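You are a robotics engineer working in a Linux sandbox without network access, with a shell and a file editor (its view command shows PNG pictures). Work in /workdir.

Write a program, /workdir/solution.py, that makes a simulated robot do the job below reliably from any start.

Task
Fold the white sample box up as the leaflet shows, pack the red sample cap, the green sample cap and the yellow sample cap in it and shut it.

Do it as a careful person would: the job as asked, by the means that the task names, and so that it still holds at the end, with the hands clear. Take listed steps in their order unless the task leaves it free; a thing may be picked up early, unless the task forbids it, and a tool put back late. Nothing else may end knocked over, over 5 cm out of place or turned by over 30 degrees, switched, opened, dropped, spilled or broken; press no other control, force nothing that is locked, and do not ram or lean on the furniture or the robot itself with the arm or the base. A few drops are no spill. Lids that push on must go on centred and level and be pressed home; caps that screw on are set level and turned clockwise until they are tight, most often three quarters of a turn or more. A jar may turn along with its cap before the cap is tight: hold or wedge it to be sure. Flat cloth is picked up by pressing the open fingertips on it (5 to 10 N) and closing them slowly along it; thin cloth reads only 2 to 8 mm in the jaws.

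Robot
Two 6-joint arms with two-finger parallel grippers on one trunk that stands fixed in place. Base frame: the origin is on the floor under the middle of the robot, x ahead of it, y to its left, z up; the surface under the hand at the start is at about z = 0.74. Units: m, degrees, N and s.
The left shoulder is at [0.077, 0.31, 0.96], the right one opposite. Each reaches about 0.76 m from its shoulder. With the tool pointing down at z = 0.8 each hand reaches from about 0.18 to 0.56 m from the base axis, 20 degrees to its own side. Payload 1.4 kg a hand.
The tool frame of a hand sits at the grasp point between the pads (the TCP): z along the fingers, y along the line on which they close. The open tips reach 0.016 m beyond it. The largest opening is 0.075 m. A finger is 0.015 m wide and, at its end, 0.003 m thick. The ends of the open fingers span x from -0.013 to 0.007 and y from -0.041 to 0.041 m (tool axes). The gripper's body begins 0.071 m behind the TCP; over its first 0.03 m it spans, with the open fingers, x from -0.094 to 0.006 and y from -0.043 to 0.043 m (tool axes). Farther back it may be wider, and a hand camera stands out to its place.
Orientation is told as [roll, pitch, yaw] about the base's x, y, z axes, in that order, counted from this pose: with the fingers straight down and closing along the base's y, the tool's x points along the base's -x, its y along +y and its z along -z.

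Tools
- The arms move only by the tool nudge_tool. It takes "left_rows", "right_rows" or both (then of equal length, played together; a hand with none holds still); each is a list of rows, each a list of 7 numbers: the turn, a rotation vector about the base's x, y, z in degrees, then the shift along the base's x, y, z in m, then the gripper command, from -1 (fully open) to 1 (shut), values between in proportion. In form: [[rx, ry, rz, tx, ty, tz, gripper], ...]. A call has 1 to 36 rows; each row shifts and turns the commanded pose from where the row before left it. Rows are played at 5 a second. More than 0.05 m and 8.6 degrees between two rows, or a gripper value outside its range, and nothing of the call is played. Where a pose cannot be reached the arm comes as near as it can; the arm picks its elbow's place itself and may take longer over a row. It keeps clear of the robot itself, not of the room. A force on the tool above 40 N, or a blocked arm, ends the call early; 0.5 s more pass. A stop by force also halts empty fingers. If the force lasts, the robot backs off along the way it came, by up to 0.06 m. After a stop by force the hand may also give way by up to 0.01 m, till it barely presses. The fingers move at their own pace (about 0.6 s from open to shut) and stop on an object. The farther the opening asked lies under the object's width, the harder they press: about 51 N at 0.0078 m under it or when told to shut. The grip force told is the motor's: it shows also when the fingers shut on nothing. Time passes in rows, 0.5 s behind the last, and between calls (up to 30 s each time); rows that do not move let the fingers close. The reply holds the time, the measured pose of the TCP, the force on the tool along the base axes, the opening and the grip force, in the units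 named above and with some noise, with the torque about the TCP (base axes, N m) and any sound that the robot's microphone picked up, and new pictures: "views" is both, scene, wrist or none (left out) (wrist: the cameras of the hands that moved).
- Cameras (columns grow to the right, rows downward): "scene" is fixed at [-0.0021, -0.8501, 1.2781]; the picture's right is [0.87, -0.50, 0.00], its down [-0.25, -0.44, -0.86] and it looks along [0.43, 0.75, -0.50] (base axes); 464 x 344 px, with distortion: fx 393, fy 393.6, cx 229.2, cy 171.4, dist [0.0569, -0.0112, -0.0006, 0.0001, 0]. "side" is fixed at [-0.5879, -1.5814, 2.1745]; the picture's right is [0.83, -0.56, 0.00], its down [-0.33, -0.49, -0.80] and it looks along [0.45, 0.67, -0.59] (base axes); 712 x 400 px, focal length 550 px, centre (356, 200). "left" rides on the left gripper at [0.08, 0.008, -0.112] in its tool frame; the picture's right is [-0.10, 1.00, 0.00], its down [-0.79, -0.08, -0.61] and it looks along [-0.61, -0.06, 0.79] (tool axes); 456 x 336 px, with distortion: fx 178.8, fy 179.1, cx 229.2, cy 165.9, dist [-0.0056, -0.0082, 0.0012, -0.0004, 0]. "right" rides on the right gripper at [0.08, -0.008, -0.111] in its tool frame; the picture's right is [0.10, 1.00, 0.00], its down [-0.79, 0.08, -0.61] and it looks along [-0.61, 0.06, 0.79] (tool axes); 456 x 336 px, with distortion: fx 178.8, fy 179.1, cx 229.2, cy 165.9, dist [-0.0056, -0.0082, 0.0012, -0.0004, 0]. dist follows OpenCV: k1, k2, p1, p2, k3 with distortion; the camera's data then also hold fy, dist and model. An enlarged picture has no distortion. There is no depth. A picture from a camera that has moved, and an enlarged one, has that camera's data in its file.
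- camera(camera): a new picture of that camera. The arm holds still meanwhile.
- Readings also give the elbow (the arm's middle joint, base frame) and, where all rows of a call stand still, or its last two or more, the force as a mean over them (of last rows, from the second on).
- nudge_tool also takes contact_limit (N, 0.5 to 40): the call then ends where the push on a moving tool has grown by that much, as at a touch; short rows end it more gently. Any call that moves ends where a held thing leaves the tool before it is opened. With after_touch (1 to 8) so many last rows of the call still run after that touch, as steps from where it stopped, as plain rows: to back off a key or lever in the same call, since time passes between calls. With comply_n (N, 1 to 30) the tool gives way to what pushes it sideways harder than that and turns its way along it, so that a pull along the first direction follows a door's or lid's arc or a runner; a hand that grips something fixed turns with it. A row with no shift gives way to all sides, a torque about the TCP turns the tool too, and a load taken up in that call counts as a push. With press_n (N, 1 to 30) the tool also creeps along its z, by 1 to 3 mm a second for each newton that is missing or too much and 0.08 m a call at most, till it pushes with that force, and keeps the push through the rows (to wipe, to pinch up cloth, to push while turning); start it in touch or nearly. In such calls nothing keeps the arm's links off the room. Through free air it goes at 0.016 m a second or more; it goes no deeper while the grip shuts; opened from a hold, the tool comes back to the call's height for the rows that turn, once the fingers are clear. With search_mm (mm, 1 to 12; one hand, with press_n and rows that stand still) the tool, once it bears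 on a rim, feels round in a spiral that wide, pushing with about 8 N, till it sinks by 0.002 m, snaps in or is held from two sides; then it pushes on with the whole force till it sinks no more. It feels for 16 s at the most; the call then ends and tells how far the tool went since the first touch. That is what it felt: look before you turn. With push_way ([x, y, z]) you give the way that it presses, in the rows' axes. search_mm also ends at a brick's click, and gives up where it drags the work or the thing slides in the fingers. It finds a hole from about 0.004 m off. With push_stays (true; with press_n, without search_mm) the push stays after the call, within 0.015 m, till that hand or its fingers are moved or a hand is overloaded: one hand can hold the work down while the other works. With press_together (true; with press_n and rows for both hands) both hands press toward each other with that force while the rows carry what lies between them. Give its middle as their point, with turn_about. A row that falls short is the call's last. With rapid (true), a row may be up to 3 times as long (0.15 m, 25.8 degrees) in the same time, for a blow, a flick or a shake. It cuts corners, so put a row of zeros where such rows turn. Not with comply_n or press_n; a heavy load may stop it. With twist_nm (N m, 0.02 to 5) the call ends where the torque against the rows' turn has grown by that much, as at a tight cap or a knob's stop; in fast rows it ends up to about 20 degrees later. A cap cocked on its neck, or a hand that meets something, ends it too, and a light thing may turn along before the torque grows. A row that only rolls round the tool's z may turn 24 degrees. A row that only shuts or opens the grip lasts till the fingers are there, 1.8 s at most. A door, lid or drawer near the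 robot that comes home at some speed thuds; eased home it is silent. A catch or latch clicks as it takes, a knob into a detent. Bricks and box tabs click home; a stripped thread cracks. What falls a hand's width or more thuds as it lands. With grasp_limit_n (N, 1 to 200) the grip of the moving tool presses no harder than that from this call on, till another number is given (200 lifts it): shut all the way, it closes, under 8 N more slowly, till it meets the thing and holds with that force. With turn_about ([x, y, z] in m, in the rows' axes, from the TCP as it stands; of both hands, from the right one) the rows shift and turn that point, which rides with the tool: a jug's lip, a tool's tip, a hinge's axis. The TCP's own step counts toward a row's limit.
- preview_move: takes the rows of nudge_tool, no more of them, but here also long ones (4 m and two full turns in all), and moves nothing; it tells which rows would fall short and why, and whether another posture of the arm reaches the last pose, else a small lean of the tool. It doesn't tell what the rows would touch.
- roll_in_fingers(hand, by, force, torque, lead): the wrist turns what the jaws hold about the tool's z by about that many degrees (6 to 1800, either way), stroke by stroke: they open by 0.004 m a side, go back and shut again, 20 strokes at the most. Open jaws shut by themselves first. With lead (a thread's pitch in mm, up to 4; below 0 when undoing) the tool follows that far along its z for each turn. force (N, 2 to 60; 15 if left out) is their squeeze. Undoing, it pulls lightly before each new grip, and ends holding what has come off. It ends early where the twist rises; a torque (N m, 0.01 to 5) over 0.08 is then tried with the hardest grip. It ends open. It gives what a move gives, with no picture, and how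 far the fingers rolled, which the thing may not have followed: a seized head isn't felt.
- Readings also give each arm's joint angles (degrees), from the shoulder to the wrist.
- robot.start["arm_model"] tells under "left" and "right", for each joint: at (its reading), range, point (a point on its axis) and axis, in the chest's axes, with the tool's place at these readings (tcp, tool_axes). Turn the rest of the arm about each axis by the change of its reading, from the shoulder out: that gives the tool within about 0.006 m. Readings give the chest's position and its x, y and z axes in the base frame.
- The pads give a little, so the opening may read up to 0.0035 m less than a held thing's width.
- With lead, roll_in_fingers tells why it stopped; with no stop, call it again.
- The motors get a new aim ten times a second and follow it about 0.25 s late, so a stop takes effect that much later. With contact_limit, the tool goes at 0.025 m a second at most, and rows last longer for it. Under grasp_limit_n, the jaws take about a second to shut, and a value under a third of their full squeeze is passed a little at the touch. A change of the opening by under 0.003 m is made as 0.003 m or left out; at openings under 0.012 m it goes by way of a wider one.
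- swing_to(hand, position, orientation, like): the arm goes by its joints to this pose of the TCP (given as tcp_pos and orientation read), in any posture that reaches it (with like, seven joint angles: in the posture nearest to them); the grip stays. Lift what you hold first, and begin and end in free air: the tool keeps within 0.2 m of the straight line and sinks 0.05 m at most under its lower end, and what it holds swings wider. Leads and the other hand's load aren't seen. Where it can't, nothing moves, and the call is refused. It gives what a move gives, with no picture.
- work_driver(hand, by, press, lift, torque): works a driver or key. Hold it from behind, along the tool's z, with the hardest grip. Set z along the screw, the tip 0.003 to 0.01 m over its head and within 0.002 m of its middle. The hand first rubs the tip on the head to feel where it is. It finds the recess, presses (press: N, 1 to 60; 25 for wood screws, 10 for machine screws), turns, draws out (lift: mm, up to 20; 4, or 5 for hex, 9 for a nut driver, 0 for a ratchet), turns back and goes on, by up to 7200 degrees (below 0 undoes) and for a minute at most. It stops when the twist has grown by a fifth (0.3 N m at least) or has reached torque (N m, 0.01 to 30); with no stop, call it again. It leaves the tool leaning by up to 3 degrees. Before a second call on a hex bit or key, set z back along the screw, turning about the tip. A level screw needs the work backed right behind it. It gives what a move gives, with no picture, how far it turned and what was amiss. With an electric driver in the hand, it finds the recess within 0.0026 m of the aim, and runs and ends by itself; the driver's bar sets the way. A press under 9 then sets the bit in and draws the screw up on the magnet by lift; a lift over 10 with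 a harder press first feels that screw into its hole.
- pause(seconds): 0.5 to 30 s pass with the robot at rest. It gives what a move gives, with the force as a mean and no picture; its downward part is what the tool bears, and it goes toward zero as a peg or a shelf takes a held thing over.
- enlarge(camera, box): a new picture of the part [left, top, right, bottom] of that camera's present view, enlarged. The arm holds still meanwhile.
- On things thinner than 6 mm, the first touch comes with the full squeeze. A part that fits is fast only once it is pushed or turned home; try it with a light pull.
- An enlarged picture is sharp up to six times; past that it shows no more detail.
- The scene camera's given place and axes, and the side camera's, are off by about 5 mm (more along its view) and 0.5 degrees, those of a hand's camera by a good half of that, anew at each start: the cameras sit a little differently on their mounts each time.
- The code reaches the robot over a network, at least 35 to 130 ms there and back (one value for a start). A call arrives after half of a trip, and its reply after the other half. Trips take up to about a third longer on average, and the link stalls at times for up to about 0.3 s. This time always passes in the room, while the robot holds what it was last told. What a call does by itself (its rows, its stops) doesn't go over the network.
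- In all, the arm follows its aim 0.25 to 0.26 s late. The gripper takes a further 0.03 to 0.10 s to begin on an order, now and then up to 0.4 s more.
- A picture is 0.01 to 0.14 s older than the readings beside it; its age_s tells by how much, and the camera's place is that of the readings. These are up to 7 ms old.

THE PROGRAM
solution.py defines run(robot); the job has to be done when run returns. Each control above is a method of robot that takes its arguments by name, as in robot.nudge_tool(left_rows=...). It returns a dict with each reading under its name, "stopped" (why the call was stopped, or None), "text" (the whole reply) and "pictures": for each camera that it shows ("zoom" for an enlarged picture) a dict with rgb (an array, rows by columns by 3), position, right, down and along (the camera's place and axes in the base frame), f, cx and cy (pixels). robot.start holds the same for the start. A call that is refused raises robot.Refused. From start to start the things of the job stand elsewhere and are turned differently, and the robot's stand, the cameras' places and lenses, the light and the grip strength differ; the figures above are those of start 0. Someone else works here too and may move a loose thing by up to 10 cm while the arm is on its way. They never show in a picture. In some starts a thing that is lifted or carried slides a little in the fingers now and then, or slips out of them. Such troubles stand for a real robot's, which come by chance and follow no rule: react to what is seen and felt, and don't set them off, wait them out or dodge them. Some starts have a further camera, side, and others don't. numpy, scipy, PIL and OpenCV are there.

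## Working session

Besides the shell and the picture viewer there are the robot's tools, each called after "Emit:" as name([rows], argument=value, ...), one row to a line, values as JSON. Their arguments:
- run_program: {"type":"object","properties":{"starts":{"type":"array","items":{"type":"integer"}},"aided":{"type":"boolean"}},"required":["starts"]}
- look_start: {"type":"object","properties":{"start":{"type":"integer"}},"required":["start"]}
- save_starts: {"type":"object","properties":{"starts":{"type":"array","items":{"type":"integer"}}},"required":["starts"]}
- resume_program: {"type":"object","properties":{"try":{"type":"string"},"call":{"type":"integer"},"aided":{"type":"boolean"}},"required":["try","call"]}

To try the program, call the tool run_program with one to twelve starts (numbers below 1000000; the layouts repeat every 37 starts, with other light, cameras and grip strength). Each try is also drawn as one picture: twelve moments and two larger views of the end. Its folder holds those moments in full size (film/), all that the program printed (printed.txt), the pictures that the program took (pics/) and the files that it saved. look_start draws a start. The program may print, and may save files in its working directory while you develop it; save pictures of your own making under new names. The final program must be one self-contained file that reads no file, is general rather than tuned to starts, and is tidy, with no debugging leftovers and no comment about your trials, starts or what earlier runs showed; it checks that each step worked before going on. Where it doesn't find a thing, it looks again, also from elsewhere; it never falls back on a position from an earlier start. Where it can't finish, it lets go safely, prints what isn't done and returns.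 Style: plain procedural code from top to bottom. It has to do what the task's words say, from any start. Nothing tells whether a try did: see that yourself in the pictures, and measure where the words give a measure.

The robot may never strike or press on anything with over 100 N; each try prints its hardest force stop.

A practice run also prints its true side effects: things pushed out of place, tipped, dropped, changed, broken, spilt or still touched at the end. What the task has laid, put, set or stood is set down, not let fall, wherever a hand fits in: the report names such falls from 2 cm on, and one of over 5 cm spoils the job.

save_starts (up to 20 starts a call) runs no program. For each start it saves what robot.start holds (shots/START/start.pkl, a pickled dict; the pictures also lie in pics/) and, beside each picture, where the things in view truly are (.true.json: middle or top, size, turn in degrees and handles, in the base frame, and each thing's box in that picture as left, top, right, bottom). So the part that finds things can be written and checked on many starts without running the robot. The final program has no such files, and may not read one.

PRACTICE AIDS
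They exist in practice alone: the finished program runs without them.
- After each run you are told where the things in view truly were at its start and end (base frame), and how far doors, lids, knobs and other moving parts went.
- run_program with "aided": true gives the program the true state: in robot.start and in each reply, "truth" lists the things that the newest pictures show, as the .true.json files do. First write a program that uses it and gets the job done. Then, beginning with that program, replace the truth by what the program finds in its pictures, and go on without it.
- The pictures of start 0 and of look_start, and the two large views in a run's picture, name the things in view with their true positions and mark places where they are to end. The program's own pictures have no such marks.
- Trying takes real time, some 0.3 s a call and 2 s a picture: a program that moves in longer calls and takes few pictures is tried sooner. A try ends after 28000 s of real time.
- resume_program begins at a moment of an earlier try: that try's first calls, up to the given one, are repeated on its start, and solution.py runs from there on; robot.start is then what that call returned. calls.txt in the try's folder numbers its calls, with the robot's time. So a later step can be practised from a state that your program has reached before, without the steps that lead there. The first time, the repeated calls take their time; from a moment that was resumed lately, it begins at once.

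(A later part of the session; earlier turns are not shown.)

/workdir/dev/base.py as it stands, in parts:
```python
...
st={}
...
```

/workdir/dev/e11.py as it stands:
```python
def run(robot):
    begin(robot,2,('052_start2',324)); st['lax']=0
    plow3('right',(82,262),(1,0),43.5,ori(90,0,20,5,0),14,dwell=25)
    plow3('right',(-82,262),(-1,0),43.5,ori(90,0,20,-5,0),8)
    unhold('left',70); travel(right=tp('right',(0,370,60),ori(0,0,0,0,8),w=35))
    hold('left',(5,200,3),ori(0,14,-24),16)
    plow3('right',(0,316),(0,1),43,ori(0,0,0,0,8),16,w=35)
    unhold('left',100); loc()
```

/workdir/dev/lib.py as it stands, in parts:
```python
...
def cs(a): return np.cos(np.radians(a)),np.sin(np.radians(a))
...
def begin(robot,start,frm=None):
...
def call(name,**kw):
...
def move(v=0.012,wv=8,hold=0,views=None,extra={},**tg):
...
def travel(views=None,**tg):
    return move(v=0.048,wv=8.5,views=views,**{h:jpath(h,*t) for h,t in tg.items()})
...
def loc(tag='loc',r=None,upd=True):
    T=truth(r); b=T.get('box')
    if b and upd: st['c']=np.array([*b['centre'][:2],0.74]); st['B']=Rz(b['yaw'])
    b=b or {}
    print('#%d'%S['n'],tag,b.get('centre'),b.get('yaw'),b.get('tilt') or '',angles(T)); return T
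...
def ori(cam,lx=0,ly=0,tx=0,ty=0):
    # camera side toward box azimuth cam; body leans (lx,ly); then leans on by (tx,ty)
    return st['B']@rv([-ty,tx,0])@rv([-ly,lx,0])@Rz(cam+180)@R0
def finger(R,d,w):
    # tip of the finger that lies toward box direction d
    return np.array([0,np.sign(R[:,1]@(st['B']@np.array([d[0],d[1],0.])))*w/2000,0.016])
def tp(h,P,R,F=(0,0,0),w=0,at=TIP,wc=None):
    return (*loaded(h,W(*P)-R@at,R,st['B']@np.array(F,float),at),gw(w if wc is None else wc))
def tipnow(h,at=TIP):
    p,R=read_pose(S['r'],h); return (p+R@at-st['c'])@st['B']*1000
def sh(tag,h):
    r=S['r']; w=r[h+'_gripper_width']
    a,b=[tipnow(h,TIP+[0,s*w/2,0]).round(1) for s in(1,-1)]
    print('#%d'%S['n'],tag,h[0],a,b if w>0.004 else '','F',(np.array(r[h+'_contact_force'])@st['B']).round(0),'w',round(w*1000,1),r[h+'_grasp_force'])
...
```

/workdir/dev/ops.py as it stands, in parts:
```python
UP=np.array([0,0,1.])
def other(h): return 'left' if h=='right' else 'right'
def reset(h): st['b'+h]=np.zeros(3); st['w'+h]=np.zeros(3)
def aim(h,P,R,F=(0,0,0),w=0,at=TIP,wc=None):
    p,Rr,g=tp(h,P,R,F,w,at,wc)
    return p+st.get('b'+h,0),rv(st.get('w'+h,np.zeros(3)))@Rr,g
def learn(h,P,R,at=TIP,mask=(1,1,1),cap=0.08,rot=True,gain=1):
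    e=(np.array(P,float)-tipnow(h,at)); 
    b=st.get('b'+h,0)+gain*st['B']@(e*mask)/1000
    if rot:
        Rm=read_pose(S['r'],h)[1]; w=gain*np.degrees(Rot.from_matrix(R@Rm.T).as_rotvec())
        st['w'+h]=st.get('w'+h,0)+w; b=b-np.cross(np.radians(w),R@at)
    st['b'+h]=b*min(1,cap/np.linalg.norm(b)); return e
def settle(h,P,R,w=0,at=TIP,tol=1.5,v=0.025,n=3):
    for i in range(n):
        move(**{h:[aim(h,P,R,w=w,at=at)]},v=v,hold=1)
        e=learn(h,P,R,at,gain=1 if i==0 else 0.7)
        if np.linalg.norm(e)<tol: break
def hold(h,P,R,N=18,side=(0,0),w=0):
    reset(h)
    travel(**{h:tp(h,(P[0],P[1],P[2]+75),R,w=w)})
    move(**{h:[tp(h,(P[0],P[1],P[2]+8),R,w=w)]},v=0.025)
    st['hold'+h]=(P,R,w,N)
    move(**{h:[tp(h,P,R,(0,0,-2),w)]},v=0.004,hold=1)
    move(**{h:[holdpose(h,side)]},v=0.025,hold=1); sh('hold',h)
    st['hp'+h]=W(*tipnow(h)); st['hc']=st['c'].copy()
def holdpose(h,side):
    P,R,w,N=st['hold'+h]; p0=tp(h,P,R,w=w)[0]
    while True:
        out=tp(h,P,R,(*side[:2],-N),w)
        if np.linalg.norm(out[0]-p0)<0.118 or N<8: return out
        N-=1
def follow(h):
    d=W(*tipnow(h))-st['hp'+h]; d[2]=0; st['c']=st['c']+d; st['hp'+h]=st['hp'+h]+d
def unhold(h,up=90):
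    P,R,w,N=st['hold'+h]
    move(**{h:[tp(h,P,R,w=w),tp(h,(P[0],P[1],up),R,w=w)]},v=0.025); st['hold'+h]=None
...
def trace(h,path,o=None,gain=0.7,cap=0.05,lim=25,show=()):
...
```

Emit:
resume_program(try="052_start2", call=324, aided=true)

```text
start 2: the program ran to its end; ended at 505 s after 11 calls; force stops 0; side effects: sample carton lid is still touched; picture: runs/054_start2/film.png
truly, at the start (base frame, m): white sample box middle [0.409, -0.18, 0.741], turned 172.0 degrees; red sample cap middle [0.278, 0.177, 0.753], turned 145.0 degrees; white sample box inside top [0.409, -0.182, 0.743], turned 172.0 degrees; green sample cap middle [0.496, 0.147, 0.753], turned 28.0 degrees; yellow sample cap middle [0.381, 0.129, 0.753], turned 1.0 degrees; white sample box right side middle [0.298, -0.164, 0.741], turned to 0.0 degrees (shut 90.0, open 0.0); white sample box right front ear middle [0.315, -0.048, 0.741], turned to -0.0 degrees (shut 90.0, open 0.0); white sample box front wall middle [0.426, -0.064, 0.741], turned to -0.0 degrees (shut 90.0, open 0.0); white sample box right back ear middle [0.282, -0.28, 0.741], turned to 0.0 degrees (shut 90.0, open 0.0); purple paste jar middle [0.235, 0.345, 0.759], turned -90.0 degrees; white sample box inner wall middle [0.434, -0.007, 0.741], turned to 0.0 degrees (shut 90.0, open 0.0); white sample box wall top middle [0.43, -0.035, 0.741], turned to -0.0 degrees (shut 90.0, open 0.0); white sample box back wall middle [0.393, -0.296, 0.741], turned to -0.0 degrees (shut 90.0, open 0.0); white sample box left side middle [0.52, -0.196, 0.741], turned to 0.0 degrees (shut 90.0, open 0.0); teal box middle [0.42, 0.43, 0.767], turned -90.0 degrees; white sample box left front ear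 middle [0.537, -0.08, 0.741], turned to -0.0 degrees (shut 90.0, open 0.0)
truly, at the end (base frame, m): white sample box middle [0.396, 0.041, 0.742], turned -171.0 degrees; red sample cap middle [0.358, 0.056, 0.756], turned 138.0 degrees; white sample box inside top [0.396, 0.039, 0.743], turned -171.0 degrees; green sample cap middle [0.426, 0.069, 0.756], turned 11.0 degrees; yellow sample cap middle [0.397, 0.003, 0.756], turned -32.0 degrees; white sample box back wall middle [0.415, -0.075, 0.741], turned to -0.0 degrees (shut 90.0, open 0.0); white sample box lid middle [0.433, -0.185, 0.741], turned to 0.0 degrees (shut 90.0, open 0.0); white sample box right back ear middle [0.354, -0.058, 0.767], turned to 85.6 degrees (shut 90.0, open 0.0); white sample box lid flap middle [0.45, -0.291, 0.747], turned to 15.9 degrees (shut 90.0, open 0.0); white sample box left back ear middle [0.467, -0.037, 0.767], turned to 89.0 degrees (shut 90.0, open 0.0); white sample box right lid wing middle [0.334, -0.205, 0.748], turned to 17.9 degrees (shut 90.0, open 0.0); white sample box left lid wing middle [0.534, -0.172, 0.743], turned to 5.5 degrees (shut 90.0, open 0.0); white sample box right side middle [0.311, 0.027, 0.767], turned to 90.8 degrees (shut 90.0, open 0.0); white sample box left side middle [0.481, 0.055, 0.767], turned to 90.8 degrees (shut 90.0, open 0.0); white sample box inner wall middle [0.382, 0.124, 0.768], turned to 98.0 degrees (shut 90.0, open 0.0); white sample box wall top middle [0.382, 0.128, 0.793], turned to 81.1 degrees (shut 90.0, open 0.0)
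truly, parts that move: white sample box right side turns from 90 (shut) to 0 (open) degrees: 0 at the start, 0 to 90.8 on the way, 90.8 at the end; white sample box right front ear turns from 90 (shut) to 0 (open) degrees: -0 at the start, -0 to -0 on the way, -0 at the end; white sample box front wall turns from 90 (shut) to 0 (open) degrees: -0 at the start, -0 to -0 on the way, -0 at the end; white sample box right back ear turns from 90 (shut) to 0 (open) degrees: 0 at the start, 0 to 85.6 on the way, 85.6 at the end; white sample box inner wall turns from 90 (shut) to 0 (open) degrees: 0 at the start, 0 to 98 on the way, 98 at the end; white sample box wall top turns from 90 (shut) to 0 (open) degrees: -0 at the start, -0 to 81.1 on the way, 81.1 at the end; white sample box back wall turns from 90 (shut) to 0 (open) degrees: -0 at the start, -0 to -0 on the way, -0 at the end; white sample box left side turns from 90 (shut) to 0 (open) degrees: 0 at the start, 0 to 90.8 on the way, 90.8 at the end
off -6.5 -2,1,1 -6,0,2 -11,-1,1 -18,-2,2 -22,-5,4 84,5,-21 #335 lim [0.396, 0.041, 0.742] -171.0  rbe=86 lf=16 lbe=89 rlw=18 llw=6 rs=91 ls=91 iw=98 wt=81
```

```bash
cd /workdir; cat >> dev/ops.py <<'EOF'
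def plow3(h,C,d,L,R,th0,w=60,Fs=(7,),dwell=0,end=160,Fh=5.5):
    C=np.array([*C,0.]); d=np.array([*d,0.]); o=other(h); r=L-12
    at=finger(R,d,w); reset(h)
    def pt(x,z): return C+x*d+z*UP
    def pose(x,z,F=(0,0,0)): return aim(h,pt(x,z),R,F,w,at)
    c,s=cs(th0); z0=3; buy=L*s-z0
    travel(**{h:pose(L*c+12,L*s+25)})
    settle(h,pt(L*c+8,z0+1),R,w,at,v=0.012,n=2)
    move(**{h:[pose(L*c,z0,-Fh*d)],o:[holdpose(o,0.8*Fh*d)]},v=0.012,hold=1); follow(o)
    off=(tipnow(h,at)-C)@d-L*c; print('off',off.round(1),end=' ')
    def arc(th):
        c,s=cs(th); n=-s*d+c*UP; e=c*d+s*UP; M=np.interp(th,[60,160],[200,250])
        if th<=90: x=L*c+3*(s-0.25); z=L*s-np.interp(th,[55,75,90],[buy,buy+3,9]); F=-np.interp(th,[55,90],[Fh,M/r])*d+np.interp(th,[th0,40,60,85],[0,1.5,1.5,0])*UP
        else: x=r*c+3*s; z=3+r*s-3*c; F=M/r*n*0.85
        return pt(x,z),R,w,at,F
    P=[]
    for t in np.linspace(th0,62,11)[1:]: x,_,_,_,F=arc(t); P.append(aim(h,x,R,F,w,at))
    move(**{h:P},v=0.02,hold=1); follow(o); print((arc(62)[0]-tipnow(h,at)).round(0)); loc(upd=False)
    trace(h,[arc(t) for t in(76,90,105,120,135,150,160) if t<=end],o,cap=0.02,gain=0.4,show=(1,)); print(); reset(h)
    for Fn in Fs:
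        F=Fn*(-UP-0.1*d)
        move(**{h:[pose(-r,6,F)],o:[holdpose(o,-0.8*F)]},v=0.015,hold=1); follow(o); u=tipnow(h,at)-C; loc('%d %s'%(Fn,np.round([u@d,u[2]],1)),upd=False)
    if dwell: call('pause',seconds=dwell)
    move(**{h:[pose(r*cs(a)[0]+3,3+r*cs(a)[1]+3) for a in np.linspace(end,90,5)]+[pose(15,r+5),pose(20,80)],o:[holdpose(o,(0,0))]},v=0.02); return loc('back')
EOF
cat dev/lib.py dev/ops.py dev/e11.py > solution.py
```

```text
(no output)
```

Emit:
resume_program(try="052_start2", call=324, aided=true)

```text
start 2: the program ran to its end; ended at 595 s after 63 calls; force stops 0; side effects: none; picture: runs/055_start2/film.png
truly, at the start (base frame, m): white sample box middle [0.409, -0.18, 0.741], turned 172.0 degrees; red sample cap middle [0.278, 0.177, 0.753], turned 145.0 degrees; white sample box inside top [0.409, -0.182, 0.743], turned 172.0 degrees; green sample cap middle [0.496, 0.147, 0.753], turned 28.0 degrees; yellow sample cap middle [0.381, 0.129, 0.753], turned 1.0 degrees; white sample box right side middle [0.298, -0.164, 0.741], turned to 0.0 degrees (shut 90.0, open 0.0); white sample box right front ear middle [0.315, -0.048, 0.741], turned to -0.0 degrees (shut 90.0, open 0.0); white sample box front wall middle [0.426, -0.064, 0.741], turned to -0.0 degrees (shut 90.0, open 0.0); white sample box right back ear middle [0.282, -0.28, 0.741], turned to 0.0 degrees (shut 90.0, open 0.0); purple paste jar middle [0.235, 0.345, 0.759], turned -90.0 degrees; white sample box inner wall middle [0.434, -0.007, 0.741], turned to 0.0 degrees (shut 90.0, open 0.0); white sample box wall top middle [0.43, -0.035, 0.741], turned to -0.0 degrees (shut 90.0, open 0.0); white sample box back wall middle [0.393, -0.296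, 0.741], turned to -0.0 degrees (shut 90.0, open 0.0); white sample box left side middle [0.52, -0.196, 0.741], turned to 0.0 degrees (shut 90.0, open 0.0); teal box middle [0.42, 0.43, 0.767], turned -90.0 degrees; white sample box left front ear middle [0.537, -0.08, 0.741], turned to -0.0 degrees (shut 90.0, open 0.0)
truly, at the end (base frame, m): white sample box middle [0.409, 0.039, 0.742], turned -178.0 degrees; red sample cap middle [0.371, 0.058, 0.756], turned 132.0 degrees; white sample box inside top [0.409, 0.037, 0.743], turned -178.0 degrees; green sample cap middle [0.44, 0.065, 0.756], turned 5.0 degrees; yellow sample cap middle [0.405, 0.002, 0.756], turned -38.0 degrees; white sample box lid flap middle [0.422, -0.276, 0.763], turned to 92.2 degrees (shut 90.0, open 0.0); white sample box lid middle [0.419, -0.19, 0.741], turned to 0.0 degrees (shut 90.0, open 0.0); white sample box right lid wing middle [0.341, -0.197, 0.761], turned to 103.6 degrees (shut 90.0, open 0.0); white sample box back wall middle [0.414, -0.078, 0.742], turned to -0.0 degrees (shut 90.0, open 0.0); white sample box right back ear middle [0.355, -0.054, 0.767], turned to 85.6 degrees (shut 90.0, open 0.0); white sample box left lid wing middle [0.513, -0.189, 0.757], turned to 51.1 degrees (shut 90.0, open 0.0); white sample box left back ear middle [0.47, -0.047, 0.767], turned to 89.0 degrees (shut 90.0, open 0.0); white sample box right side middle [0.323, 0.035, 0.767], turned to 90.8 degrees (shut 90.0, open 0.0); white sample box left side middle [0.495, 0.043, 0.767], turned to 90.8 degrees (shut 90.0, open 0.0); white sample box wall top middle [0.405, 0.127, 0.793], turned to 81.1 degrees (shut 90.0, open 0.0); white sample box inner wall middle [0.405, 0.124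, 0.768], turned to 98.0 degrees (shut 90.0, open 0.0)
truly, parts that move: white sample box right side turns from 90 (shut) to 0 (open) degrees: 0 at the start, 0 to 90.8 on the way, 90.8 at the end; white sample box right front ear turns from 90 (shut) to 0 (open) degrees: -0 at the start, -0 to -0 on the way, -0 at the end; white sample box front wall turns from 90 (shut) to 0 (open) degrees: -0 at the start, -0 to -0 on the way, -0 at the end; white sample box right back ear turns from 90 (shut) to 0 (open) degrees: 0 at the start, 0 to 85.6 on the way, 85.6 at the end; white sample box inner wall turns from 90 (shut) to 0 (open) degrees: 0 at the start, 0 to 98 on the way, 98 at the end; white sample box wall top turns from 90 (shut) to 0 (open) degrees: -0 at the start, -0 to 81.1 on the way, 81.1 at the end; white sample box back wall turns from 90 (shut) to 0 (open) degrees: -0 at the start, -0 to -0 on the way, -0 at the end; white sample box left side turns from 90 (shut) to 0 (open) degrees: 0 at the start, 0 to 90.8 on the way, 90.8 at the end
off -6.9 [4. 1. 1.]
#330 loc [0.406, 0.041, 0.741] -176.0  rlw=55 rbe=86 lbe=89 lf=16 llw=6 rs=91 ls=91 iw=98 wt=81
13,2,-4 12,2,-2 #333  [0.406, 0.041, 0.742] -176.0  rlw=96 rbe=86 lf=16 lbe=89 llw=6 rs=91 ls=91 iw=98 wt=81
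7,2,-2 6,2,-2 6,2,-1 6,1,0 4,1,0 
#340 7 [-35.7   7.6] [0.406, 0.041, 0.742] -176.0  rlw=172 lf=16 rbe=86 lbe=89 llw=6 rs=91 ls=91 iw=98 wt=81
#343 back [0.405, 0.041, 0.742] -176.0  rlw=104 rbe=86 lbe=89 llw=6 lf=16 rs=91 ls=91 iw=98 wt=81
off -11.4 [-2. -4.  7.]
#349 loc [0.407, 0.04, 0.742] -177.0  llw=43 rbe=86 rlw=104 lbe=89 lf=16 rs=91 ls=91 iw=98
-2,-4,2 -11,-3,-2 #352  [0.408, 0.04, 0.742] -177.0  llw=86 rbe=86 rlw=104 lf=16 lbe=89 rs=91 ls=91 iw=98 wt=81
-4,-3,2 2,-2,2 8,-1,2 15,-1,1 18,0,0 
#359 7 [-7.6  4.8] [0.408, 0.04, 0.742] -177.0  llw=90 lf=16 rbe=86 rlw=104 lbe=89 rs=91 ls=91 iw=98 wt=81
#361 back [0.409, 0.039, 0.742] -178.0  llw=51 rbe=86 rlw=104 lbe=89 lf=16 rs=91 ls=91 iw=98
#367 hold l [  7.1 200.6   1.5]  F [-0. -1. 17.] w 0.0 43.8
off -7.3 [-1.  7. -2.]
#373 loc [0.409, 0.039, 0.742] -178.0  lf=60 rlw=104 rbe=86 llw=51 lbe=89 rs=91 ls=91 iw=98 wt=81
-1,13,-1 -1,12,2 #376  [0.409, 0.039, 0.742] -178.0  lf=98 rlw=104 rbe=86 llw=51 lbe=89 rs=91 ls=91 iw=98 wt=81
-1,6,2 -1,1,1 -1,0,0 -1,-3,0 -1,-3,2 
#383 7 [-28.1   5.3] [0.409, 0.039, 0.742] -178.0  lf=172 rlw=104 llw=51 rbe=86 lbe=89 rs=91 ls=91 iw=98 wt=81
#385 back [0.409, 0.039, 0.742] -178.0  lf=92 rlw=104 rbe=86 llw=51 lbe=89 rs=91 ls=91 iw=98 wt=81
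#387 loc [0.409, 0.039, 0.742] -178.0  lf=92 rlw=104 rbe=86 llw=51 lbe=89 rs=91 ls=91 wt=81 iw=98
```

```bash
cd /workdir; python3 - <<'EOF'
s=open('dev/ops.py').read()
i=s.rindex('def plow3')
a,b=s[:i],s[i:]
b=b.replace("z0=3; buy=L*s-z0","z0=max(3,L*s-12); buy=L*s-z0")
b=b.replace("trace(h,[arc(t) for t in(76,90,105,120,135,150,160) if t<=end],o,cap=0.02,gain=0.4,show=(1,))","C=C+off*d; trace(h,[arc(t) for t in(76,90,105,120,135,150,160) if t<=end],o,cap=0.03,gain=0.5,show=(1,))")
b=b.replace("F=-np.interp(th,[55,90],[Fh,M/r])*d","F=-np.interp(th,[60,75],[Fh,4.5])*d")
open('dev/ops.py','w').write(a+b+'''
def dr(a): return np.array([0,*cs(a)])
def lidpts(T,a=None):
    a=min(90,0.56*T) if a is None else a
    H2=np.array([0,91.6,1.5])+51*dr(a); return H2,H2+173.4*dr(T)
def gripfront(h,x=0):
    reset(h); P=np.array([x,-88.3,32.]); R=ori(0,10,0,0,-10); travel(**{h:aim(h,P+55*UP,R,w=30)}); settle(h,P+40*UP,R,30,n=1)
    move(**{h:[aim(h,P,R,w=30)]},v=0.02,hold=1); move(**{h:[aim(h,P,R)]},hold=5,extra=dict(grasp_limit_n=20))
    move(**{h:[aim(h,P,R,(0,0,-4))]},hold=1); sh('grip',h)
def liftlid(h,f,top=60):
    reset(h)
    def R(T): return ori(0,0,0,0,-(T+f-90)*0.85)
    def P(T): return lidpts(T)[1]+24*dr(T+f)
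    travel(**{h:aim(h,P(0)+50*UP,R(0),w=36)}); settle(h,P(0)+35*UP,R(0),36,n=1)
    move(**{h:[aim(h,P(0),R(0),w=36)]},v=0.02,hold=1); move(**{h:[aim(h,P(0),R(0))]},hold=5,extra=dict(grasp_limit_n=12)); sh('grip',h)
    move(**{h:[aim(h,P(T),R(T),0.7*dr(T+90)) for T in np.linspace(0,top,9)[1:]]},v=0.02,hold=2); sh('lifted',h); loc(upd=False)
    t=top*0.55
    move(**{h:[aim(h,P(T),R(T)) for T in np.linspace(top,t,4)[1:]]},v=0.02,hold=1); loc(upd=False)
    move(**{h:[aim(h,P(t),R(t),w=40)]},hold=2,extra=dict(grasp_limit_n=200))
    move(**{h:[aim(h,P(t)+45*dr(t+f),R(t),w=40)]},v=0.02); return loc('left')
def lidtip(T,lean,s=25):
    u=dr(max(T,90-lean)); return lidpts(T)[1]-s*u-5*dr(90+max(T,90-lean))
''')
EOF
cat > dev/e12.py <<'EOF'
def run(robot):
    begin(robot,2,('055_start2',387)); st['lax']=0
    travel(right=tp('right',(-120,280,90),ori(90,0,20,-5,0),w=60))
    hold('left',(5,175,3),ori(0,10,-22),18)
    plow3('right',(-82,262),(-1,0),43.5,ori(90,0,20,-5,0),51)
    unhold('left',100); loc(); gripfront('left')
    T=liftlid('right',92); t=T['lid']['now']+T['back wall']['now']
    h='right'; R=ori(0,0,0,0,35); reset(h); E=lidpts(t)[1]
    travel(right=aim(h,E+[0,40,60],R)); move(right=[aim(h,lidtip(t,35)+[0,25,0],R)],v=0.02,hold=1)
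    for T in list(np.linspace(t,140,7)):
        move(right=[aim(h,lidtip(T,35),R,dr(T+90)*T/150)],v=0.02,hold=1); e=learn(h,lidtip(T,35),R,gain=0.6,cap=0.03); loc('%d %s'%(T,e.round(0)),upd=False)
EOF
cat dev/lib.py dev/ops.py dev/e12.py > solution.py
```

```text
(no output)
```

Emit:
resume_program(try="055_start2", call=387, aided=true)

```text
start 2: the program ran to its end; ended at 618 s after 16 calls; force stops 0; side effects: sample carton lid is still touched; picture: runs/056_start2/film.png
truly, at the start (base frame, m): white sample box middle [0.409, -0.18, 0.741], turned 172.0 degrees; red sample cap middle [0.278, 0.177, 0.753], turned 145.0 degrees; white sample box inside top [0.409, -0.182, 0.743], turned 172.0 degrees; green sample cap middle [0.496, 0.147, 0.753], turned 28.0 degrees; yellow sample cap middle [0.381, 0.129, 0.753], turned 1.0 degrees; white sample box right side middle [0.298, -0.164, 0.741], turned to 0.0 degrees (shut 90.0, open 0.0); white sample box right front ear middle [0.315, -0.048, 0.741], turned to -0.0 degrees (shut 90.0, open 0.0); white sample box front wall middle [0.426, -0.064, 0.741], turned to -0.0 degrees (shut 90.0, open 0.0); white sample box right back ear middle [0.282, -0.28, 0.741], turned to 0.0 degrees (shut 90.0, open 0.0); purple paste jar middle [0.235, 0.345, 0.759], turned -90.0 degrees; white sample box inner wall middle [0.434, -0.007, 0.741], turned to 0.0 degrees (shut 90.0, open 0.0); white sample box wall top middle [0.43, -0.035, 0.741], turned to -0.0 degrees (shut 90.0, open 0.0); white sample box back wall middle [0.393, -0.296, 0.741], turned to -0.0 degrees (shut 90.0, open 0.0); white sample box left side middle [0.52, -0.196, 0.741], turned to 0.0 degrees (shut 90.0, open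 0.0); teal box middle [0.42, 0.43, 0.767], turned -90.0 degrees; white sample box left front ear middle [0.537, -0.08, 0.741], turned to -0.0 degrees (shut 90.0, open 0.0)
truly, at the end (base frame, m): white sample box middle [0.421, 0.034, 0.742], turned 177.0 degrees; red sample cap middle [0.383, 0.056, 0.756], turned 127.0 degrees; white sample box inside top [0.421, 0.032, 0.743], turned 177.0 degrees; green sample cap middle [0.453, 0.057, 0.756], turned 0.0 degrees; yellow sample cap middle [0.413, -0.002, 0.756], turned -43.0 degrees; white sample box back wall middle [0.415, -0.083, 0.741], turned to -0.0 degrees (shut 90.0, open 0.0); white sample box lid flap middle [0.405, -0.281, 0.763], turned to 92.2 degrees (shut 90.0, open 0.0); white sample box lid middle [0.41, -0.195, 0.741], turned to 0.0 degrees (shut 90.0, open 0.0); white sample box right lid wing middle [0.332, -0.195, 0.761], turned to 103.5 degrees (shut 90.0, open 0.0); white sample box right back ear middle [0.359, -0.054, 0.767], turned to 85.6 degrees (shut 90.0, open 0.0); white sample box left back ear middle [0.474, -0.058, 0.767], turned to 88.9 degrees (shut 90.0, open 0.0); white sample box left lid wing middle [0.499, -0.203, 0.76], turned to 66.3 degrees (shut 90.0, open 0.0); white sample box right side middle [0.335, 0.038, 0.767], turned to 90.8 degrees (shut 90.0, open 0.0); white sample box left side middle [0.507, 0.03, 0.767], turned to 90.8 degrees (shut 90.0, open 0.0); white sample box inner wall middle [0.425, 0.119, 0.768], turned to 98.0 degrees (shut 90.0, open 0.0); white sample box wall top middle [0.425, 0.122, 0.793], turned to 81.1 degrees (shut 90.0, open 0.0)
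truly, parts that move: white sample box right side turns from 90 (shut) to 0 (open) degrees: 0 at the start, 0 to 90.8 on the way, 90.8 at the end; white sample box right front ear turns from 90 (shut) to 0 (open) degrees: -0 at the start, -0 to -0 on the way, -0 at the end; white sample box front wall turns from 90 (shut) to 0 (open) degrees: -0 at the start, -0 to -0 on the way, -0 at the end; white sample box right back ear turns from 90 (shut) to 0 (open) degrees: 0 at the start, 0 to 85.6 on the way, 85.6 at the end; white sample box inner wall turns from 90 (shut) to 0 (open) degrees: 0 at the start, 0 to 98 on the way, 98 at the end; white sample box wall top turns from 90 (shut) to 0 (open) degrees: -0 at the start, -0 to 81.1 on the way, 81.1 at the end; white sample box back wall turns from 90 (shut) to 0 (open) degrees: -0 at the start, -0 to -0 on the way, -0 at the end; white sample box left side turns from 90 (shut) to 0 (open) degrees: 0 at the start, 0 to 90.8 on the way, 90.8 at the end
#392 hold l [  8.2 174.9   0.9]  F [ 1. -0. 15.] w 0.0 43.8
off -25.4 [-21.  -0.   8.]
#398 loc [0.409, 0.039, 0.742] -178.0  llw=79 lf=92 rbe=86 rlw=104 lbe=89 rs=91 ls=91 iw=98 wt=81
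8,-2,10 5,-5,5 #401  [0.421, 0.034, 0.742] 177.0  llw=103 lf=92 rbe=86 rlw=104 lbe=89 rs=91 ls=91 iw=98 wt=81
-58,-1,4 #403 lim [0.421, 0.034, 0.742] 177.0  lf=92 rlw=104 rbe=86 lbe=89 llw=66 rs=91 ls=91 iw=98 wt=81
```

```bash
cd /workdir; python3 - <<'EOF'
s=open('dev/ops.py').read()
s=s.replace("off=(tipnow(h,at)-C)@d-L*c; print('off',off.round(1),end=' ')\n    def arc(th):\n        c,s=cs(th); n=-s*d+c*UP; e=c*d+s*UP; M=np.interp","off=(tipnow(h,at)-C)@d-L*c if th0<30 else np.float64(-9); print('off',off.round(1),end=' ')\n    def arc(th):\n        c,s=cs(th); n=-s*d+c*UP; e=c*d+s*UP; M=np.interp")
open('dev/ops.py','w').write(s)
EOF
cat dev/lib.py dev/ops.py dev/e12.py > solution.py
```

```text
(no output)
```

Emit:
resume_program(try="055_start2", call=387, aided=true)

```text
start 2: the program ran to its end; ended at 651 s after 36 calls; force stops 0; side effects: sample carton front is still touched; sample carton inner is still touched; picture: runs/057_start2/film.png
truly, at the start (base frame, m): white sample box middle [0.409, -0.18, 0.741], turned 172.0 degrees; red sample cap middle [0.278, 0.177, 0.753], turned 145.0 degrees; white sample box inside top [0.409, -0.182, 0.743], turned 172.0 degrees; green sample cap middle [0.496, 0.147, 0.753], turned 28.0 degrees; yellow sample cap middle [0.381, 0.129, 0.753], turned 1.0 degrees; white sample box right side middle [0.298, -0.164, 0.741], turned to 0.0 degrees (shut 90.0, open 0.0); white sample box right front ear middle [0.315, -0.048, 0.741], turned to -0.0 degrees (shut 90.0, open 0.0); white sample box front wall middle [0.426, -0.064, 0.741], turned to -0.0 degrees (shut 90.0, open 0.0); white sample box right back ear middle [0.282, -0.28, 0.741], turned to 0.0 degrees (shut 90.0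, open 0.0); purple paste jar middle [0.235, 0.345, 0.759], turned -90.0 degrees; white sample box inner wall middle [0.434, -0.007, 0.741], turned to 0.0 degrees (shut 90.0, open 0.0); white sample box wall top middle [0.43, -0.035, 0.741], turned to -0.0 degrees (shut 90.0, open 0.0); white sample box back wall middle [0.393, -0.296, 0.741], turned to -0.0 degrees (shut 90.0, open 0.0); white sample box left side middle [0.52, -0.196, 0.741], turned to 0.0 degrees (shut 90.0, open 0.0); teal box middle [0.42, 0.43, 0.767], turned -90.0 degrees; white sample box left front ear middle [0.537, -0.08, 0.741], turned to -0.0 degrees (shut 90.0, open 0.0)
truly, at the end (base frame, m): white sample box middle [0.424, 0.032, 0.757], turned -179.0 degrees; red sample cap middle [0.385, 0.054, 0.768], turned 132.0 degrees; white sample box inside top [0.424, 0.031, 0.759], turned -179.0 degrees; green sample cap middle [0.454, 0.06, 0.767], turned 4.0 degrees; yellow sample cap middle [0.421, 0.0, 0.777], turned -37.0 degrees; white sample box wall top middle [0.422, 0.128, 0.793], turned to 82.7 degrees (shut 90.0, open 0.0); white sample box inner wall middle [0.422, 0.121, 0.769], turned to 97.8 degrees (shut 90.0, open 0.0); white sample box front wall middle [0.422, 0.127, 0.767], turned to 89.6 degrees (shut 90.0, open 0.0); white sample box left front ear middle [0.479, 0.125, 0.767], turned to 89.6 degrees (shut 90.0, open 0.0); white sample box right lid wing middle [0.352, -0.2, 0.8], turned to 103.4 degrees (shut 90.0, open 0.0); white sample box right side middle [0.338, 0.035, 0.782], turned to 90.8 degrees (shut 90.0, open 0.0); white sample box lid middle [0.429, -0.195, 0.78], turned to -3.5 degrees (shut 90.0, open 0.0); white sample box lid flap middle [0.431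, -0.287, 0.803], turned to 72.4 degrees (shut 90.0, open 0.0); white sample box left side middle [0.51, 0.039, 0.782], turned to 90.8 degrees (shut 90.0, open 0.0); white sample box left lid wing middle [0.511, -0.196, 0.8], turned to 90.6 degrees (shut 90.0, open 0.0); white sample box back wall middle [0.427, -0.083, 0.775], turned to -4.4 degrees (shut 90.0, open 0.0)
truly, parts that move: white sample box right side turns from 90 (shut) to 0 (open) degrees: 0 at the start, 0 to 90.8 on the way, 90.8 at the end; white sample box right front ear turns from 90 (shut) to 0 (open) degrees: -0 at the start, -0 to -0 on the way, -0 at the end; white sample box front wall turns from 90 (shut) to 0 (open) degrees: -0 at the start, -0 to 89.6 on the way, 89.6 at the end; white sample box right back ear turns from 90 (shut) to 0 (open) degrees: 0 at the start, 0 to 85.6 on the way, 85.6 at the end; white sample box inner wall turns from 90 (shut) to 0 (open) degrees: 0 at the start, 0 to 98 on the way, 97.8 at the end; white sample box wall top turns from 90 (shut) to 0 (open) degrees: -0 at the start, -0 to 82.7 on the way, 82.7 at the end; white sample box back wall turns from 90 (shut) to 0 (open) degrees: -0 at the start, -4.6 to -0 on the way, -4.4 at the end; white sample box left side turns from 90 (shut) to 0 (open) degrees: 0 at the start, 0 to 90.8 on the way, 90.8 at the end
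#392 hold l [  8.7 175.3   0.6]  F [-1. -0. 17.] w 0.0 44.3
off -9.0 [-21.  -0.   7.]
#398 loc [0.409, 0.039, 0.742] -178.0  llw=79 lf=92 rlw=104 rbe=86 lbe=89 rs=91 ls=91 iw=98 wt=81
-5,-1,9 0,-3,11 #401  [0.414, 0.036, 0.742] -180.0  llw=90 lf=92 rbe=86 rlw=104 lbe=89 rs=91 ls=91 iw=98 wt=81
-5,-4,5 -2,-3,2 2,-3,-1 4,-2,-4 2,-2,-3 
#408 7 [-27.5   6.4] [0.419, 0.034, 0.742] 178.0  lf=92 llw=172 rbe=86 rlw=104 lbe=89 rs=91 ls=91 iw=98 wt=81
#410 back [0.419, 0.034, 0.742] 178.0  llw=92 rbe=86 rlw=104 lbe=89 lf=92 rs=91 ls=91 iw=98 wt=81
#412 loc [0.419, 0.034, 0.742] 178.0  llw=92 lf=92 rbe=86 rlw=104 lbe=89 rs=91 ls=91 wt=81 iw=98
#417 grip l [  2.1 -93.8  26.7] [  2.1 -84.5  28.2] F [-0. -0.  4.] w 9.4 16.8
#421 grip r [ -0.2 316.7  23.2]  F [ 0. -0. -1.] w 0.0 3.8
IK! right [ 0.411 -0.198  0.914] [ 27.  51.  55.  88. 124.  36.] 0.0407
IK! right [ 0.412 -0.176  0.929] [ 31.  77.   2.  88. 127.  43.] 0.1891
IK! right [ 0.412 -0.153  0.941] [ 35.  72.   4.  88. 130.  51.] 0.2089
REACH 422 right hand out of reach, approached as far as the arm can row 12 (row 12: joint 4 at its end (1 is at the shoulder); short by 0.015 m and 
#423 abort [0.424, 0.032, 0.757] -179.0 10 wt=83 iw=98 fw=90 lfe=90 rlw=103 rs=91 l=-4 lf=72 ls=91 llw=91 bw=-4
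```

```bash
cd /workdir; python3 - <<'EOF'
s=open('dev/ops.py').read()
s=s.replace("P=np.array([x,-88.3,32.]); R=ori(0,10,0,0,-10); travel(**{h:aim(h,P+55*UP,R,w=30)}); settle(h,P+40*UP,R,30,n=1)","P=np.array([x,-88.3,14.]); R=ori(0,10,0,0,-3); travel(**{h:aim(h,P+75*UP,R,w=30)}); settle(h,P+55*UP,R,30,n=1)")
s=s.replace("move(**{h:[aim(h,P,R)]},hold=5,extra=dict(grasp_limit_n=20))\n    move(**{h:[aim(h,P,R,(0,0,-4))]}","move(**{h:[aim(h,P,R)]},hold=5,extra=dict(grasp_limit_n=30))\n    move(**{h:[aim(h,P,R,(0,1,-4))]}")
s=s.replace("def R(T): return ori(0,0,0,0,-(T+f-90)*0.85)","def R(T): return ori(0,min(25,T*0.6),0,0,-(T*0.8+f-90))")
s=s.replace("def liftlid(h,f,top=60)","def liftlid(h,f,top=55)")
open('dev/ops.py','w').write(s)
s=open('dev/e12.py').read()
i=s.index("    travel(right=tp('right',(-120"); j=s.index("gripfront")
s=s[:i]+"    "+s[j:]
s=s.replace("('055_start2',387)","('057_start2',412)")
open('dev/e12.py','w').write(s)
EOF
cat dev/lib.py dev/ops.py dev/e12.py > solution.py
```

```text
(no output)
```

Emit:
resume_program(try="057_start2", call=412, aided=true)

```text
start 2: the program crashed; ended at 656 s after 16 calls; force stops 0; side effects: sample carton front is still touched; sample carton inner is still touched; picture: runs/058_start2/film.png
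truly, at the start (base frame, m): white sample box middle [0.409, -0.18, 0.741], turned 172.0 degrees; red sample cap middle [0.278, 0.177, 0.753], turned 145.0 degrees; white sample box inside top [0.409, -0.182, 0.743], turned 172.0 degrees; green sample cap middle [0.496, 0.147, 0.753], turned 28.0 degrees; yellow sample cap middle [0.381, 0.129, 0.753], turned 1.0 degrees; white sample box right side middle [0.298, -0.164, 0.741], turned to 0.0 degrees (shut 90.0, open 0.0); white sample box right front ear middle [0.315, -0.048, 0.741], turned to -0.0 degrees (shut 90.0, open 0.0); white sample box front wall middle [0.426, -0.064, 0.741], turned to -0.0 degrees (shut 90.0, open 0.0); white sample box right back ear middle [0.282, -0.28, 0.741], turned to 0.0 degrees (shut 90.0, open 0.0); purple paste jar middle [0.235, 0.345, 0.759], turned -90.0 degrees; white sample box inner wall middle [0.434, -0.007, 0.741], turned to 0.0 degrees (shut 90.0, open 0.0); white sample box wall top middle [0.43, -0.035, 0.741], turned to -0.0 degrees (shut 90.0, open 0.0); white sample box back wall middle [0.393, -0.296, 0.741], turned to -0.0 degrees (shut 90.0, open 0.0); white sample box left side middle [0.52, -0.196, 0.741], turned to 0.0 degrees (shut 90.0, open 0.0); teal box middle [0.42, 0.43, 0.767], turned -90.0 degrees; white sample box left front ear middle [0.537, -0.08, 0.741], turned to -0.0 degrees (shut 90.0, open 0.0)
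truly, at the end (base frame, m): white sample box middle [0.423, 0.036, 0.747], turned -179.0 degrees; red sample cap middle [0.384, 0.056, 0.76], turned 132.0 degrees; white sample box inside top [0.423, 0.034, 0.749], turned -179.0 degrees; green sample cap middle [0.454, 0.061, 0.76], turned 5.0 degrees; yellow sample cap middle [0.415, -0.001, 0.764], turned -40.0 degrees; white sample box front wall middle [0.421, 0.129, 0.767], turned to 89.6 degrees (shut 90.0, open 0.0); white sample box inner wall middle [0.421, 0.122, 0.769], turned to 98.3 degrees (shut 90.0, open 0.0); white sample box wall top middle [0.421, 0.127, 0.793], turned to 82.2 degrees (shut 90.0, open 0.0); white sample box left front ear middle [0.478, 0.127, 0.767], turned to 89.6 degrees (shut 90.0, open 0.0); white sample box lid flap middle [0.43, -0.273, 0.81], turned to 88.4 degrees (shut 90.0, open 0.0); white sample box right side middle [0.337, 0.035, 0.773], turned to 90.8 degrees (shut 90.0, open 0.0); white sample box left side middle [0.509, 0.039, 0.773], turned to 90.8 degrees (shut 90.0, open 0.0); white sample box right lid wing middle [0.351, -0.193, 0.793], turned to 103.4 degrees (shut 90.0, open 0.0); white sample box lid middle [0.429, -0.192, 0.774], turned to 5.2 degrees (shut 90.0, open 0.0); white sample box left lid wing middle [0.51, -0.189, 0.794], turned to 91.6 degrees (shut 90.0, open 0.0); white sample box right back ear middle [0.368, -0.054, 0.778], turned to 85.6 degrees (shut 90.0, open 0.0)
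truly, parts that move: white sample box right side turns from 90 (shut) to 0 (open) degrees: 0 at the start, 0 to 90.8 on the way, 90.8 at the end; white sample box right front ear turns from 90 (shut) to 0 (open) degrees: -0 at the start, -0 to -0 on the way, -0 at the end; white sample box front wall turns from 90 (shut) to 0 (open) degrees: -0 at the start, -0 to 89.6 on the way, 89.6 at the end; white sample box right back ear turns from 90 (shut) to 0 (open) degrees: 0 at the start, 0 to 85.6 on the way, 85.6 at the end; white sample box inner wall turns from 90 (shut) to 0 (open) degrees: 0 at the start, 0 to 98.7 on the way, 98.3 at the end; white sample box wall top turns from 90 (shut) to 0 (open) degrees: -0 at the start, -0 to 82.3 on the way, 82.2 at the end; white sample box back wall turns from 90 (shut) to 0 (open) degrees: -0 at the start, -2.8 to -0 on the way, -2.8 at the end; white sample box left side turns from 90 (shut) to 0 (open) degrees: 0 at the start, 0 to 90.8 on the way, 90.8 at the end
#417 grip l [  2.2 -92.6   9.5] [  2.2 -84.1   9.9] F [-2. -0.  2.] w 8.6 38.0
#421 grip r [  1.9 314.3  22.9]  F [2. 0. 1.] w 2.9 22.0
#422 lifted r [  4.  225.  188.9]  F [0. 3. 1.] w 2.5 20.1
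#423 loc [0.423, 0.036, 0.748] -179.0 4 fw=90 iw=98 wt=82 lf=85 rlw=104 l=26 rs=91 ls=91 llw=92 rbe=86 lbe=89
#425 loc [0.423, 0.036, 0.747] -179.0 4 fw=90 iw=98 wt=82 lf=88 lfe=90 rlw=104 l=14 rs=91 ls=91 llw=92 rbe=86
#428 left [0.423, 0.036, 0.747] -179.0 4 fw=90 iw=98 wt=82 lfe=90 lf=88 rs=91 ls=91 rlw=103 l=5 llw=92 rbe=86
Traceback (most recent call last):
  File "solution.py", line 469, in run
    T=liftlid('right',92); t=T['lid']['now']+T['back wall']['now']
                                             ~^^^^^^^^^^^^^
KeyError: 'back wall'
```

```bash
cd /workdir; python3 - <<'EOF'
s=open('dev/ops.py').read()
s=s.replace("a=min(90,0.56*T) if a is None else a","a=min(90,0.47*T) if a is None else a")
s=s.replace("v=0.02,hold=2); sh('lifted',h); loc(upd=False)\n    t=top*0.55","v=0.02,hold=15); sh('lifted',h); loc(upd=False)\n    t=top*0.4")
open('dev/ops.py','w').write(s)
EOF
cat > dev/e12.py <<'EOF'
def run(robot):
    begin(robot,2,('057_start2',412)); st['lax']=0
    hold('left',(8,-52,3),ori(0,0,-15),12)
    liftlid('right',92); h='right'; R=ori(0,0,0,0,45); reset(h); E=lidpts(0)[1]
    travel(right=aim(h,E+[0,45,70],R)); settle(h,E+[0,20,5],R,n=2)
    move(right=[aim(h,E+[0,-20,4],R)],v=0.01,hold=1); loc(upd=False)
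    def Rl(T): return ori(0,0,0,0,np.interp(T,[50,110],[45,30]))
    for T in (15,30,50,70,90,110,125):
        move(right=[aim(h,lidtip(T,45),Rl(T),dr(T+90)*(0.3+T/150))],v=0.02,hold=1); e=learn(h,lidtip(T,45),Rl(T),gain=0.6,cap=0.03); loc('%d %s'%(T,e.round(0)),upd=False)
EOF
cat dev/lib.py dev/ops.py dev/e12.py > solution.py
```

```text
(no output)
```

Emit:
resume_program(try="057_start2", call=412, aided=true)

```text
start 2: the program ran to its end; ended at 676 s after 34 calls; force stops 0; side effects: sample carton is still touched; sample carton lid is still touched; sample carton roll is still touched; picture: runs/059_start2/film.png
truly, at the start (base frame, m): white sample box middle [0.409, -0.18, 0.741], turned 172.0 degrees; red sample cap middle [0.278, 0.177, 0.753], turned 145.0 degrees; white sample box inside top [0.409, -0.182, 0.743], turned 172.0 degrees; green sample cap middle [0.496, 0.147, 0.753], turned 28.0 degrees; yellow sample cap middle [0.381, 0.129, 0.753], turned 1.0 degrees; white sample box right side middle [0.298, -0.164, 0.741], turned to 0.0 degrees (shut 90.0, open 0.0); white sample box right front ear middle [0.315, -0.048, 0.741], turned to -0.0 degrees (shut 90.0, open 0.0); white sample box front wall middle [0.426, -0.064, 0.741], turned to -0.0 degrees (shut 90.0, open 0.0); white sample box right back ear middle [0.282, -0.28, 0.741], turned to 0.0 degrees (shut 90.0, open 0.0); purple paste jar middle [0.235, 0.345, 0.759], turned -90.0 degrees; white sample box inner wall middle [0.434, -0.007, 0.741], turned to 0.0 degrees (shut 90.0, open 0.0); white sample box wall top middle [0.43, -0.035, 0.741], turned to -0.0 degrees (shut 90.0, open 0.0); white sample box back wall middle [0.393, -0.296, 0.741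], turned to -0.0 degrees (shut 90.0, open 0.0); white sample box left side middle [0.52, -0.196, 0.741], turned to 0.0 degrees (shut 90.0, open 0.0); teal box middle [0.42, 0.43, 0.767], turned -90.0 degrees; white sample box left front ear middle [0.537, -0.08, 0.741], turned to -0.0 degrees (shut 90.0, open 0.0)
truly, at the end (base frame, m): white sample box middle [0.419, 0.034, 0.741], turned 178.0 degrees; red sample cap middle [0.381, 0.056, 0.756], turned 128.0 degrees; white sample box inside top [0.419, 0.032, 0.743], turned 178.0 degrees; green sample cap middle [0.452, 0.055, 0.756], turned 1.0 degrees; yellow sample cap middle [0.411, -0.002, 0.756], turned -42.0 degrees; white sample box inner wall middle [0.422, 0.119, 0.768], turned to 98.0 degrees (shut 90.0, open 0.0); white sample box front wall middle [0.422, 0.126, 0.767], turned to 89.5 degrees (shut 90.0, open 0.0); white sample box lid middle [0.417, -0.022, 0.872], turned to 23.1 degrees (shut 90.0, open 0.0); white sample box wall top middle [0.422, 0.123, 0.793], turned to 81.1 degrees (shut 90.0, open 0.0); white sample box lid flap middle [0.419, 0.032, 0.943], turned to 88.9 degrees (shut 90.0, open 0.0); white sample box right lid wing middle [0.34, -0.001, 0.867], turned to 103.4 degrees (shut 90.0, open 0.0); white sample box right side middle [0.333, 0.037, 0.767], turned to 90.6 degrees (shut 90.0, open 0.0); white sample box left lid wing middle [0.499, -0.005, 0.867], turned to 91.7 degrees (shut 90.0, open 0.0); white sample box left side middle [0.505, 0.031, 0.767], turned to 90.8 degrees (shut 90.0, open 0.0); white sample box back wall middle [0.416, -0.057, 0.767], turned to 90.5 degrees (shut 90.0, open 0.0); white sample box right back ear middle [0.358, -0.052, 0.767], turned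 to 90.0 degrees (shut 90.0, open 0.0)
truly, parts that move: white sample box right side turns from 90 (shut) to 0 (open) degrees: 0 at the start, 0 to 90.8 on the way, 90.6 at the end; white sample box right front ear turns from 90 (shut) to 0 (open) degrees: -0 at the start, -0 to -0 on the way, -0 at the end; white sample box front wall turns from 90 (shut) to 0 (open) degrees: -0 at the start, -0 to 89.5 on the way, 89.5 at the end; white sample box right back ear turns from 90 (shut) to 0 (open) degrees: 0 at the start, 0 to 90 on the way, 90 at the end; white sample box inner wall turns from 90 (shut) to 0 (open) degrees: 0 at the start, 0 to 98 on the way, 98 at the end; white sample box wall top turns from 90 (shut) to 0 (open) degrees: -0 at the start, -0 to 81.1 on the way, 81.1 at the end; white sample box back wall turns from 90 (shut) to 0 (open) degrees: -0 at the start, -0 to 90.5 on the way, 90.5 at the end; white sample box left side turns from 90 (shut) to 0 (open) degrees: 0 at the start, 0 to 90.8 on the way, 90.8 at the end
#416 hold l [  2.9 -47.3   0.3]  F [ 1.  1. 11.] w 0.0 43.8
#420 grip r [  1.7 314.7  23.2]  F [ 0. -1. -0.] w 2.5 20.6
#421 lifted r [ -2.6 225.5 181.7]  F [-2.  3.  1.] w 2.5 20.4
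#422 loc [0.418, 0.034, 0.741] 178.0  lf=87 iw=98 fw=90 wt=81 l=15 rs=91 ls=91 rlw=104 llw=92 rbe=87 lbe=89
#424 loc [0.419, 0.034, 0.741] 178.0  lf=89 iw=98 fw=90 wt=81 lfe=90 l=3 rs=91 ls=91 rlw=104 llw=92 rbe=86
#427 left [0.419, 0.034, 0.741] 178.0  iw=98 fw=90 wt=81 lfe=90 rs=91 lf=89 ls=91 l=-2 rlw=104 llw=92 rbe=86
#432 loc [0.419, 0.034, 0.741] 178.0  iw=98 lf=89 fw=90 wt=81 lfe=90 l=-2 rs=91 ls=91 llw=92 rlw=104 rbe=86
#434 15 [-1.  3.  3.] [0.419, 0.034, 0.741] 178.0  lf=89 iw=98 fw=90 wt=81 lfe=90 rs=91 ls=91 llw=92 rlw=104 rbe=86
#436 30 [0. 1. 1.] [0.419, 0.034, 0.741] 178.0  lf=89 iw=98 fw=90 wt=81 l=4 rs=91 ls=91 llw=92 rlw=104 rbe=86 lbe=89
#438 50 [ 1. -2.  2.] [0.419, 0.034, 0.741] 178.0  lf=89 iw=98 fw=90 wt=81 l=10 rs=91 ls=91 llw=92 rlw=104 rbe=87 lbe=89
#440 70 [-1.  2.  1.] [0.419, 0.034, 0.741] 178.0  lf=89 iw=98 fw=90 wt=81 l=12 rs=91 ls=91 rlw=104 llw=92 rbe=88 lbe=89
#442 90 [-1.  1. -3.] [0.419, 0.034, 0.741] 178.0  lf=89 iw=98 fw=90 wt=81 l=12 rs=91 ls=91 rlw=104 llw=92 rbe=89 bw=69
#444 110 [-0.  1. -2.] [0.419, 0.034, 0.741] 178.0  iw=98 fw=90 lf=89 wt=81 l=11 rs=91 rlw=104 llw=92 ls=91 bw=87 rbe=90
#446 125 [-1. -3.  1.] [0.419, 0.034, 0.741] 178.0  iw=98 fw=90 l=23 wt=81 lf=89 rlw=103 rs=91 llw=92 ls=91 bw=90 rbe=90
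```

```bash
cd /workdir; sed -i 's/a=min(90,0.47\*T) if a is None/a=min(90,0.84*T) if a is None/' dev/ops.py
cat > dev/e13.py <<'EOF'
def run(robot):
    begin(robot,2,('059_start2',446)); st['lax']=0; h='right'; R=ori(0,0,0,0,30)
    def step(T,s=25):
        P=lidtip(T,45,s); F=(0.5*dr(T+90)-0.7*UP)*1.2
        move(right=[aim(h,P,R,F)],v=0.01,hold=1); e=learn(h,P,R,gain=0.6,cap=0.03); loc('%d %s'%(T,e.round(0)),upd=False)
    step(125); step(133)
    P,Rl,w,N=st['holdleft']; A=np.array(P)-(Rl[:,2]@st['B'])*75
    move(left=[tp('left',P,Rl),tp('left',A,Rl),tp('left',(8,-140,85),ori(0,0,-35))],v=0.02); loc(upd=False)
    for T in(142,150,157,163,168,173,177,180): step(T)
    move(right=[aim(h,lidtip(180,45),R,(0,0,-8))],v=0.01,hold=10); loc(upd=False)
    move(right=[aim(h,lidtip(180,45)+[0,10,90],R)],v=0.02,hold=3); loc()
    call('pause',seconds=20); loc()
EOF
cat dev/lib.py dev/ops.py dev/e13.py > solution.py
```

```text
(no output)
```

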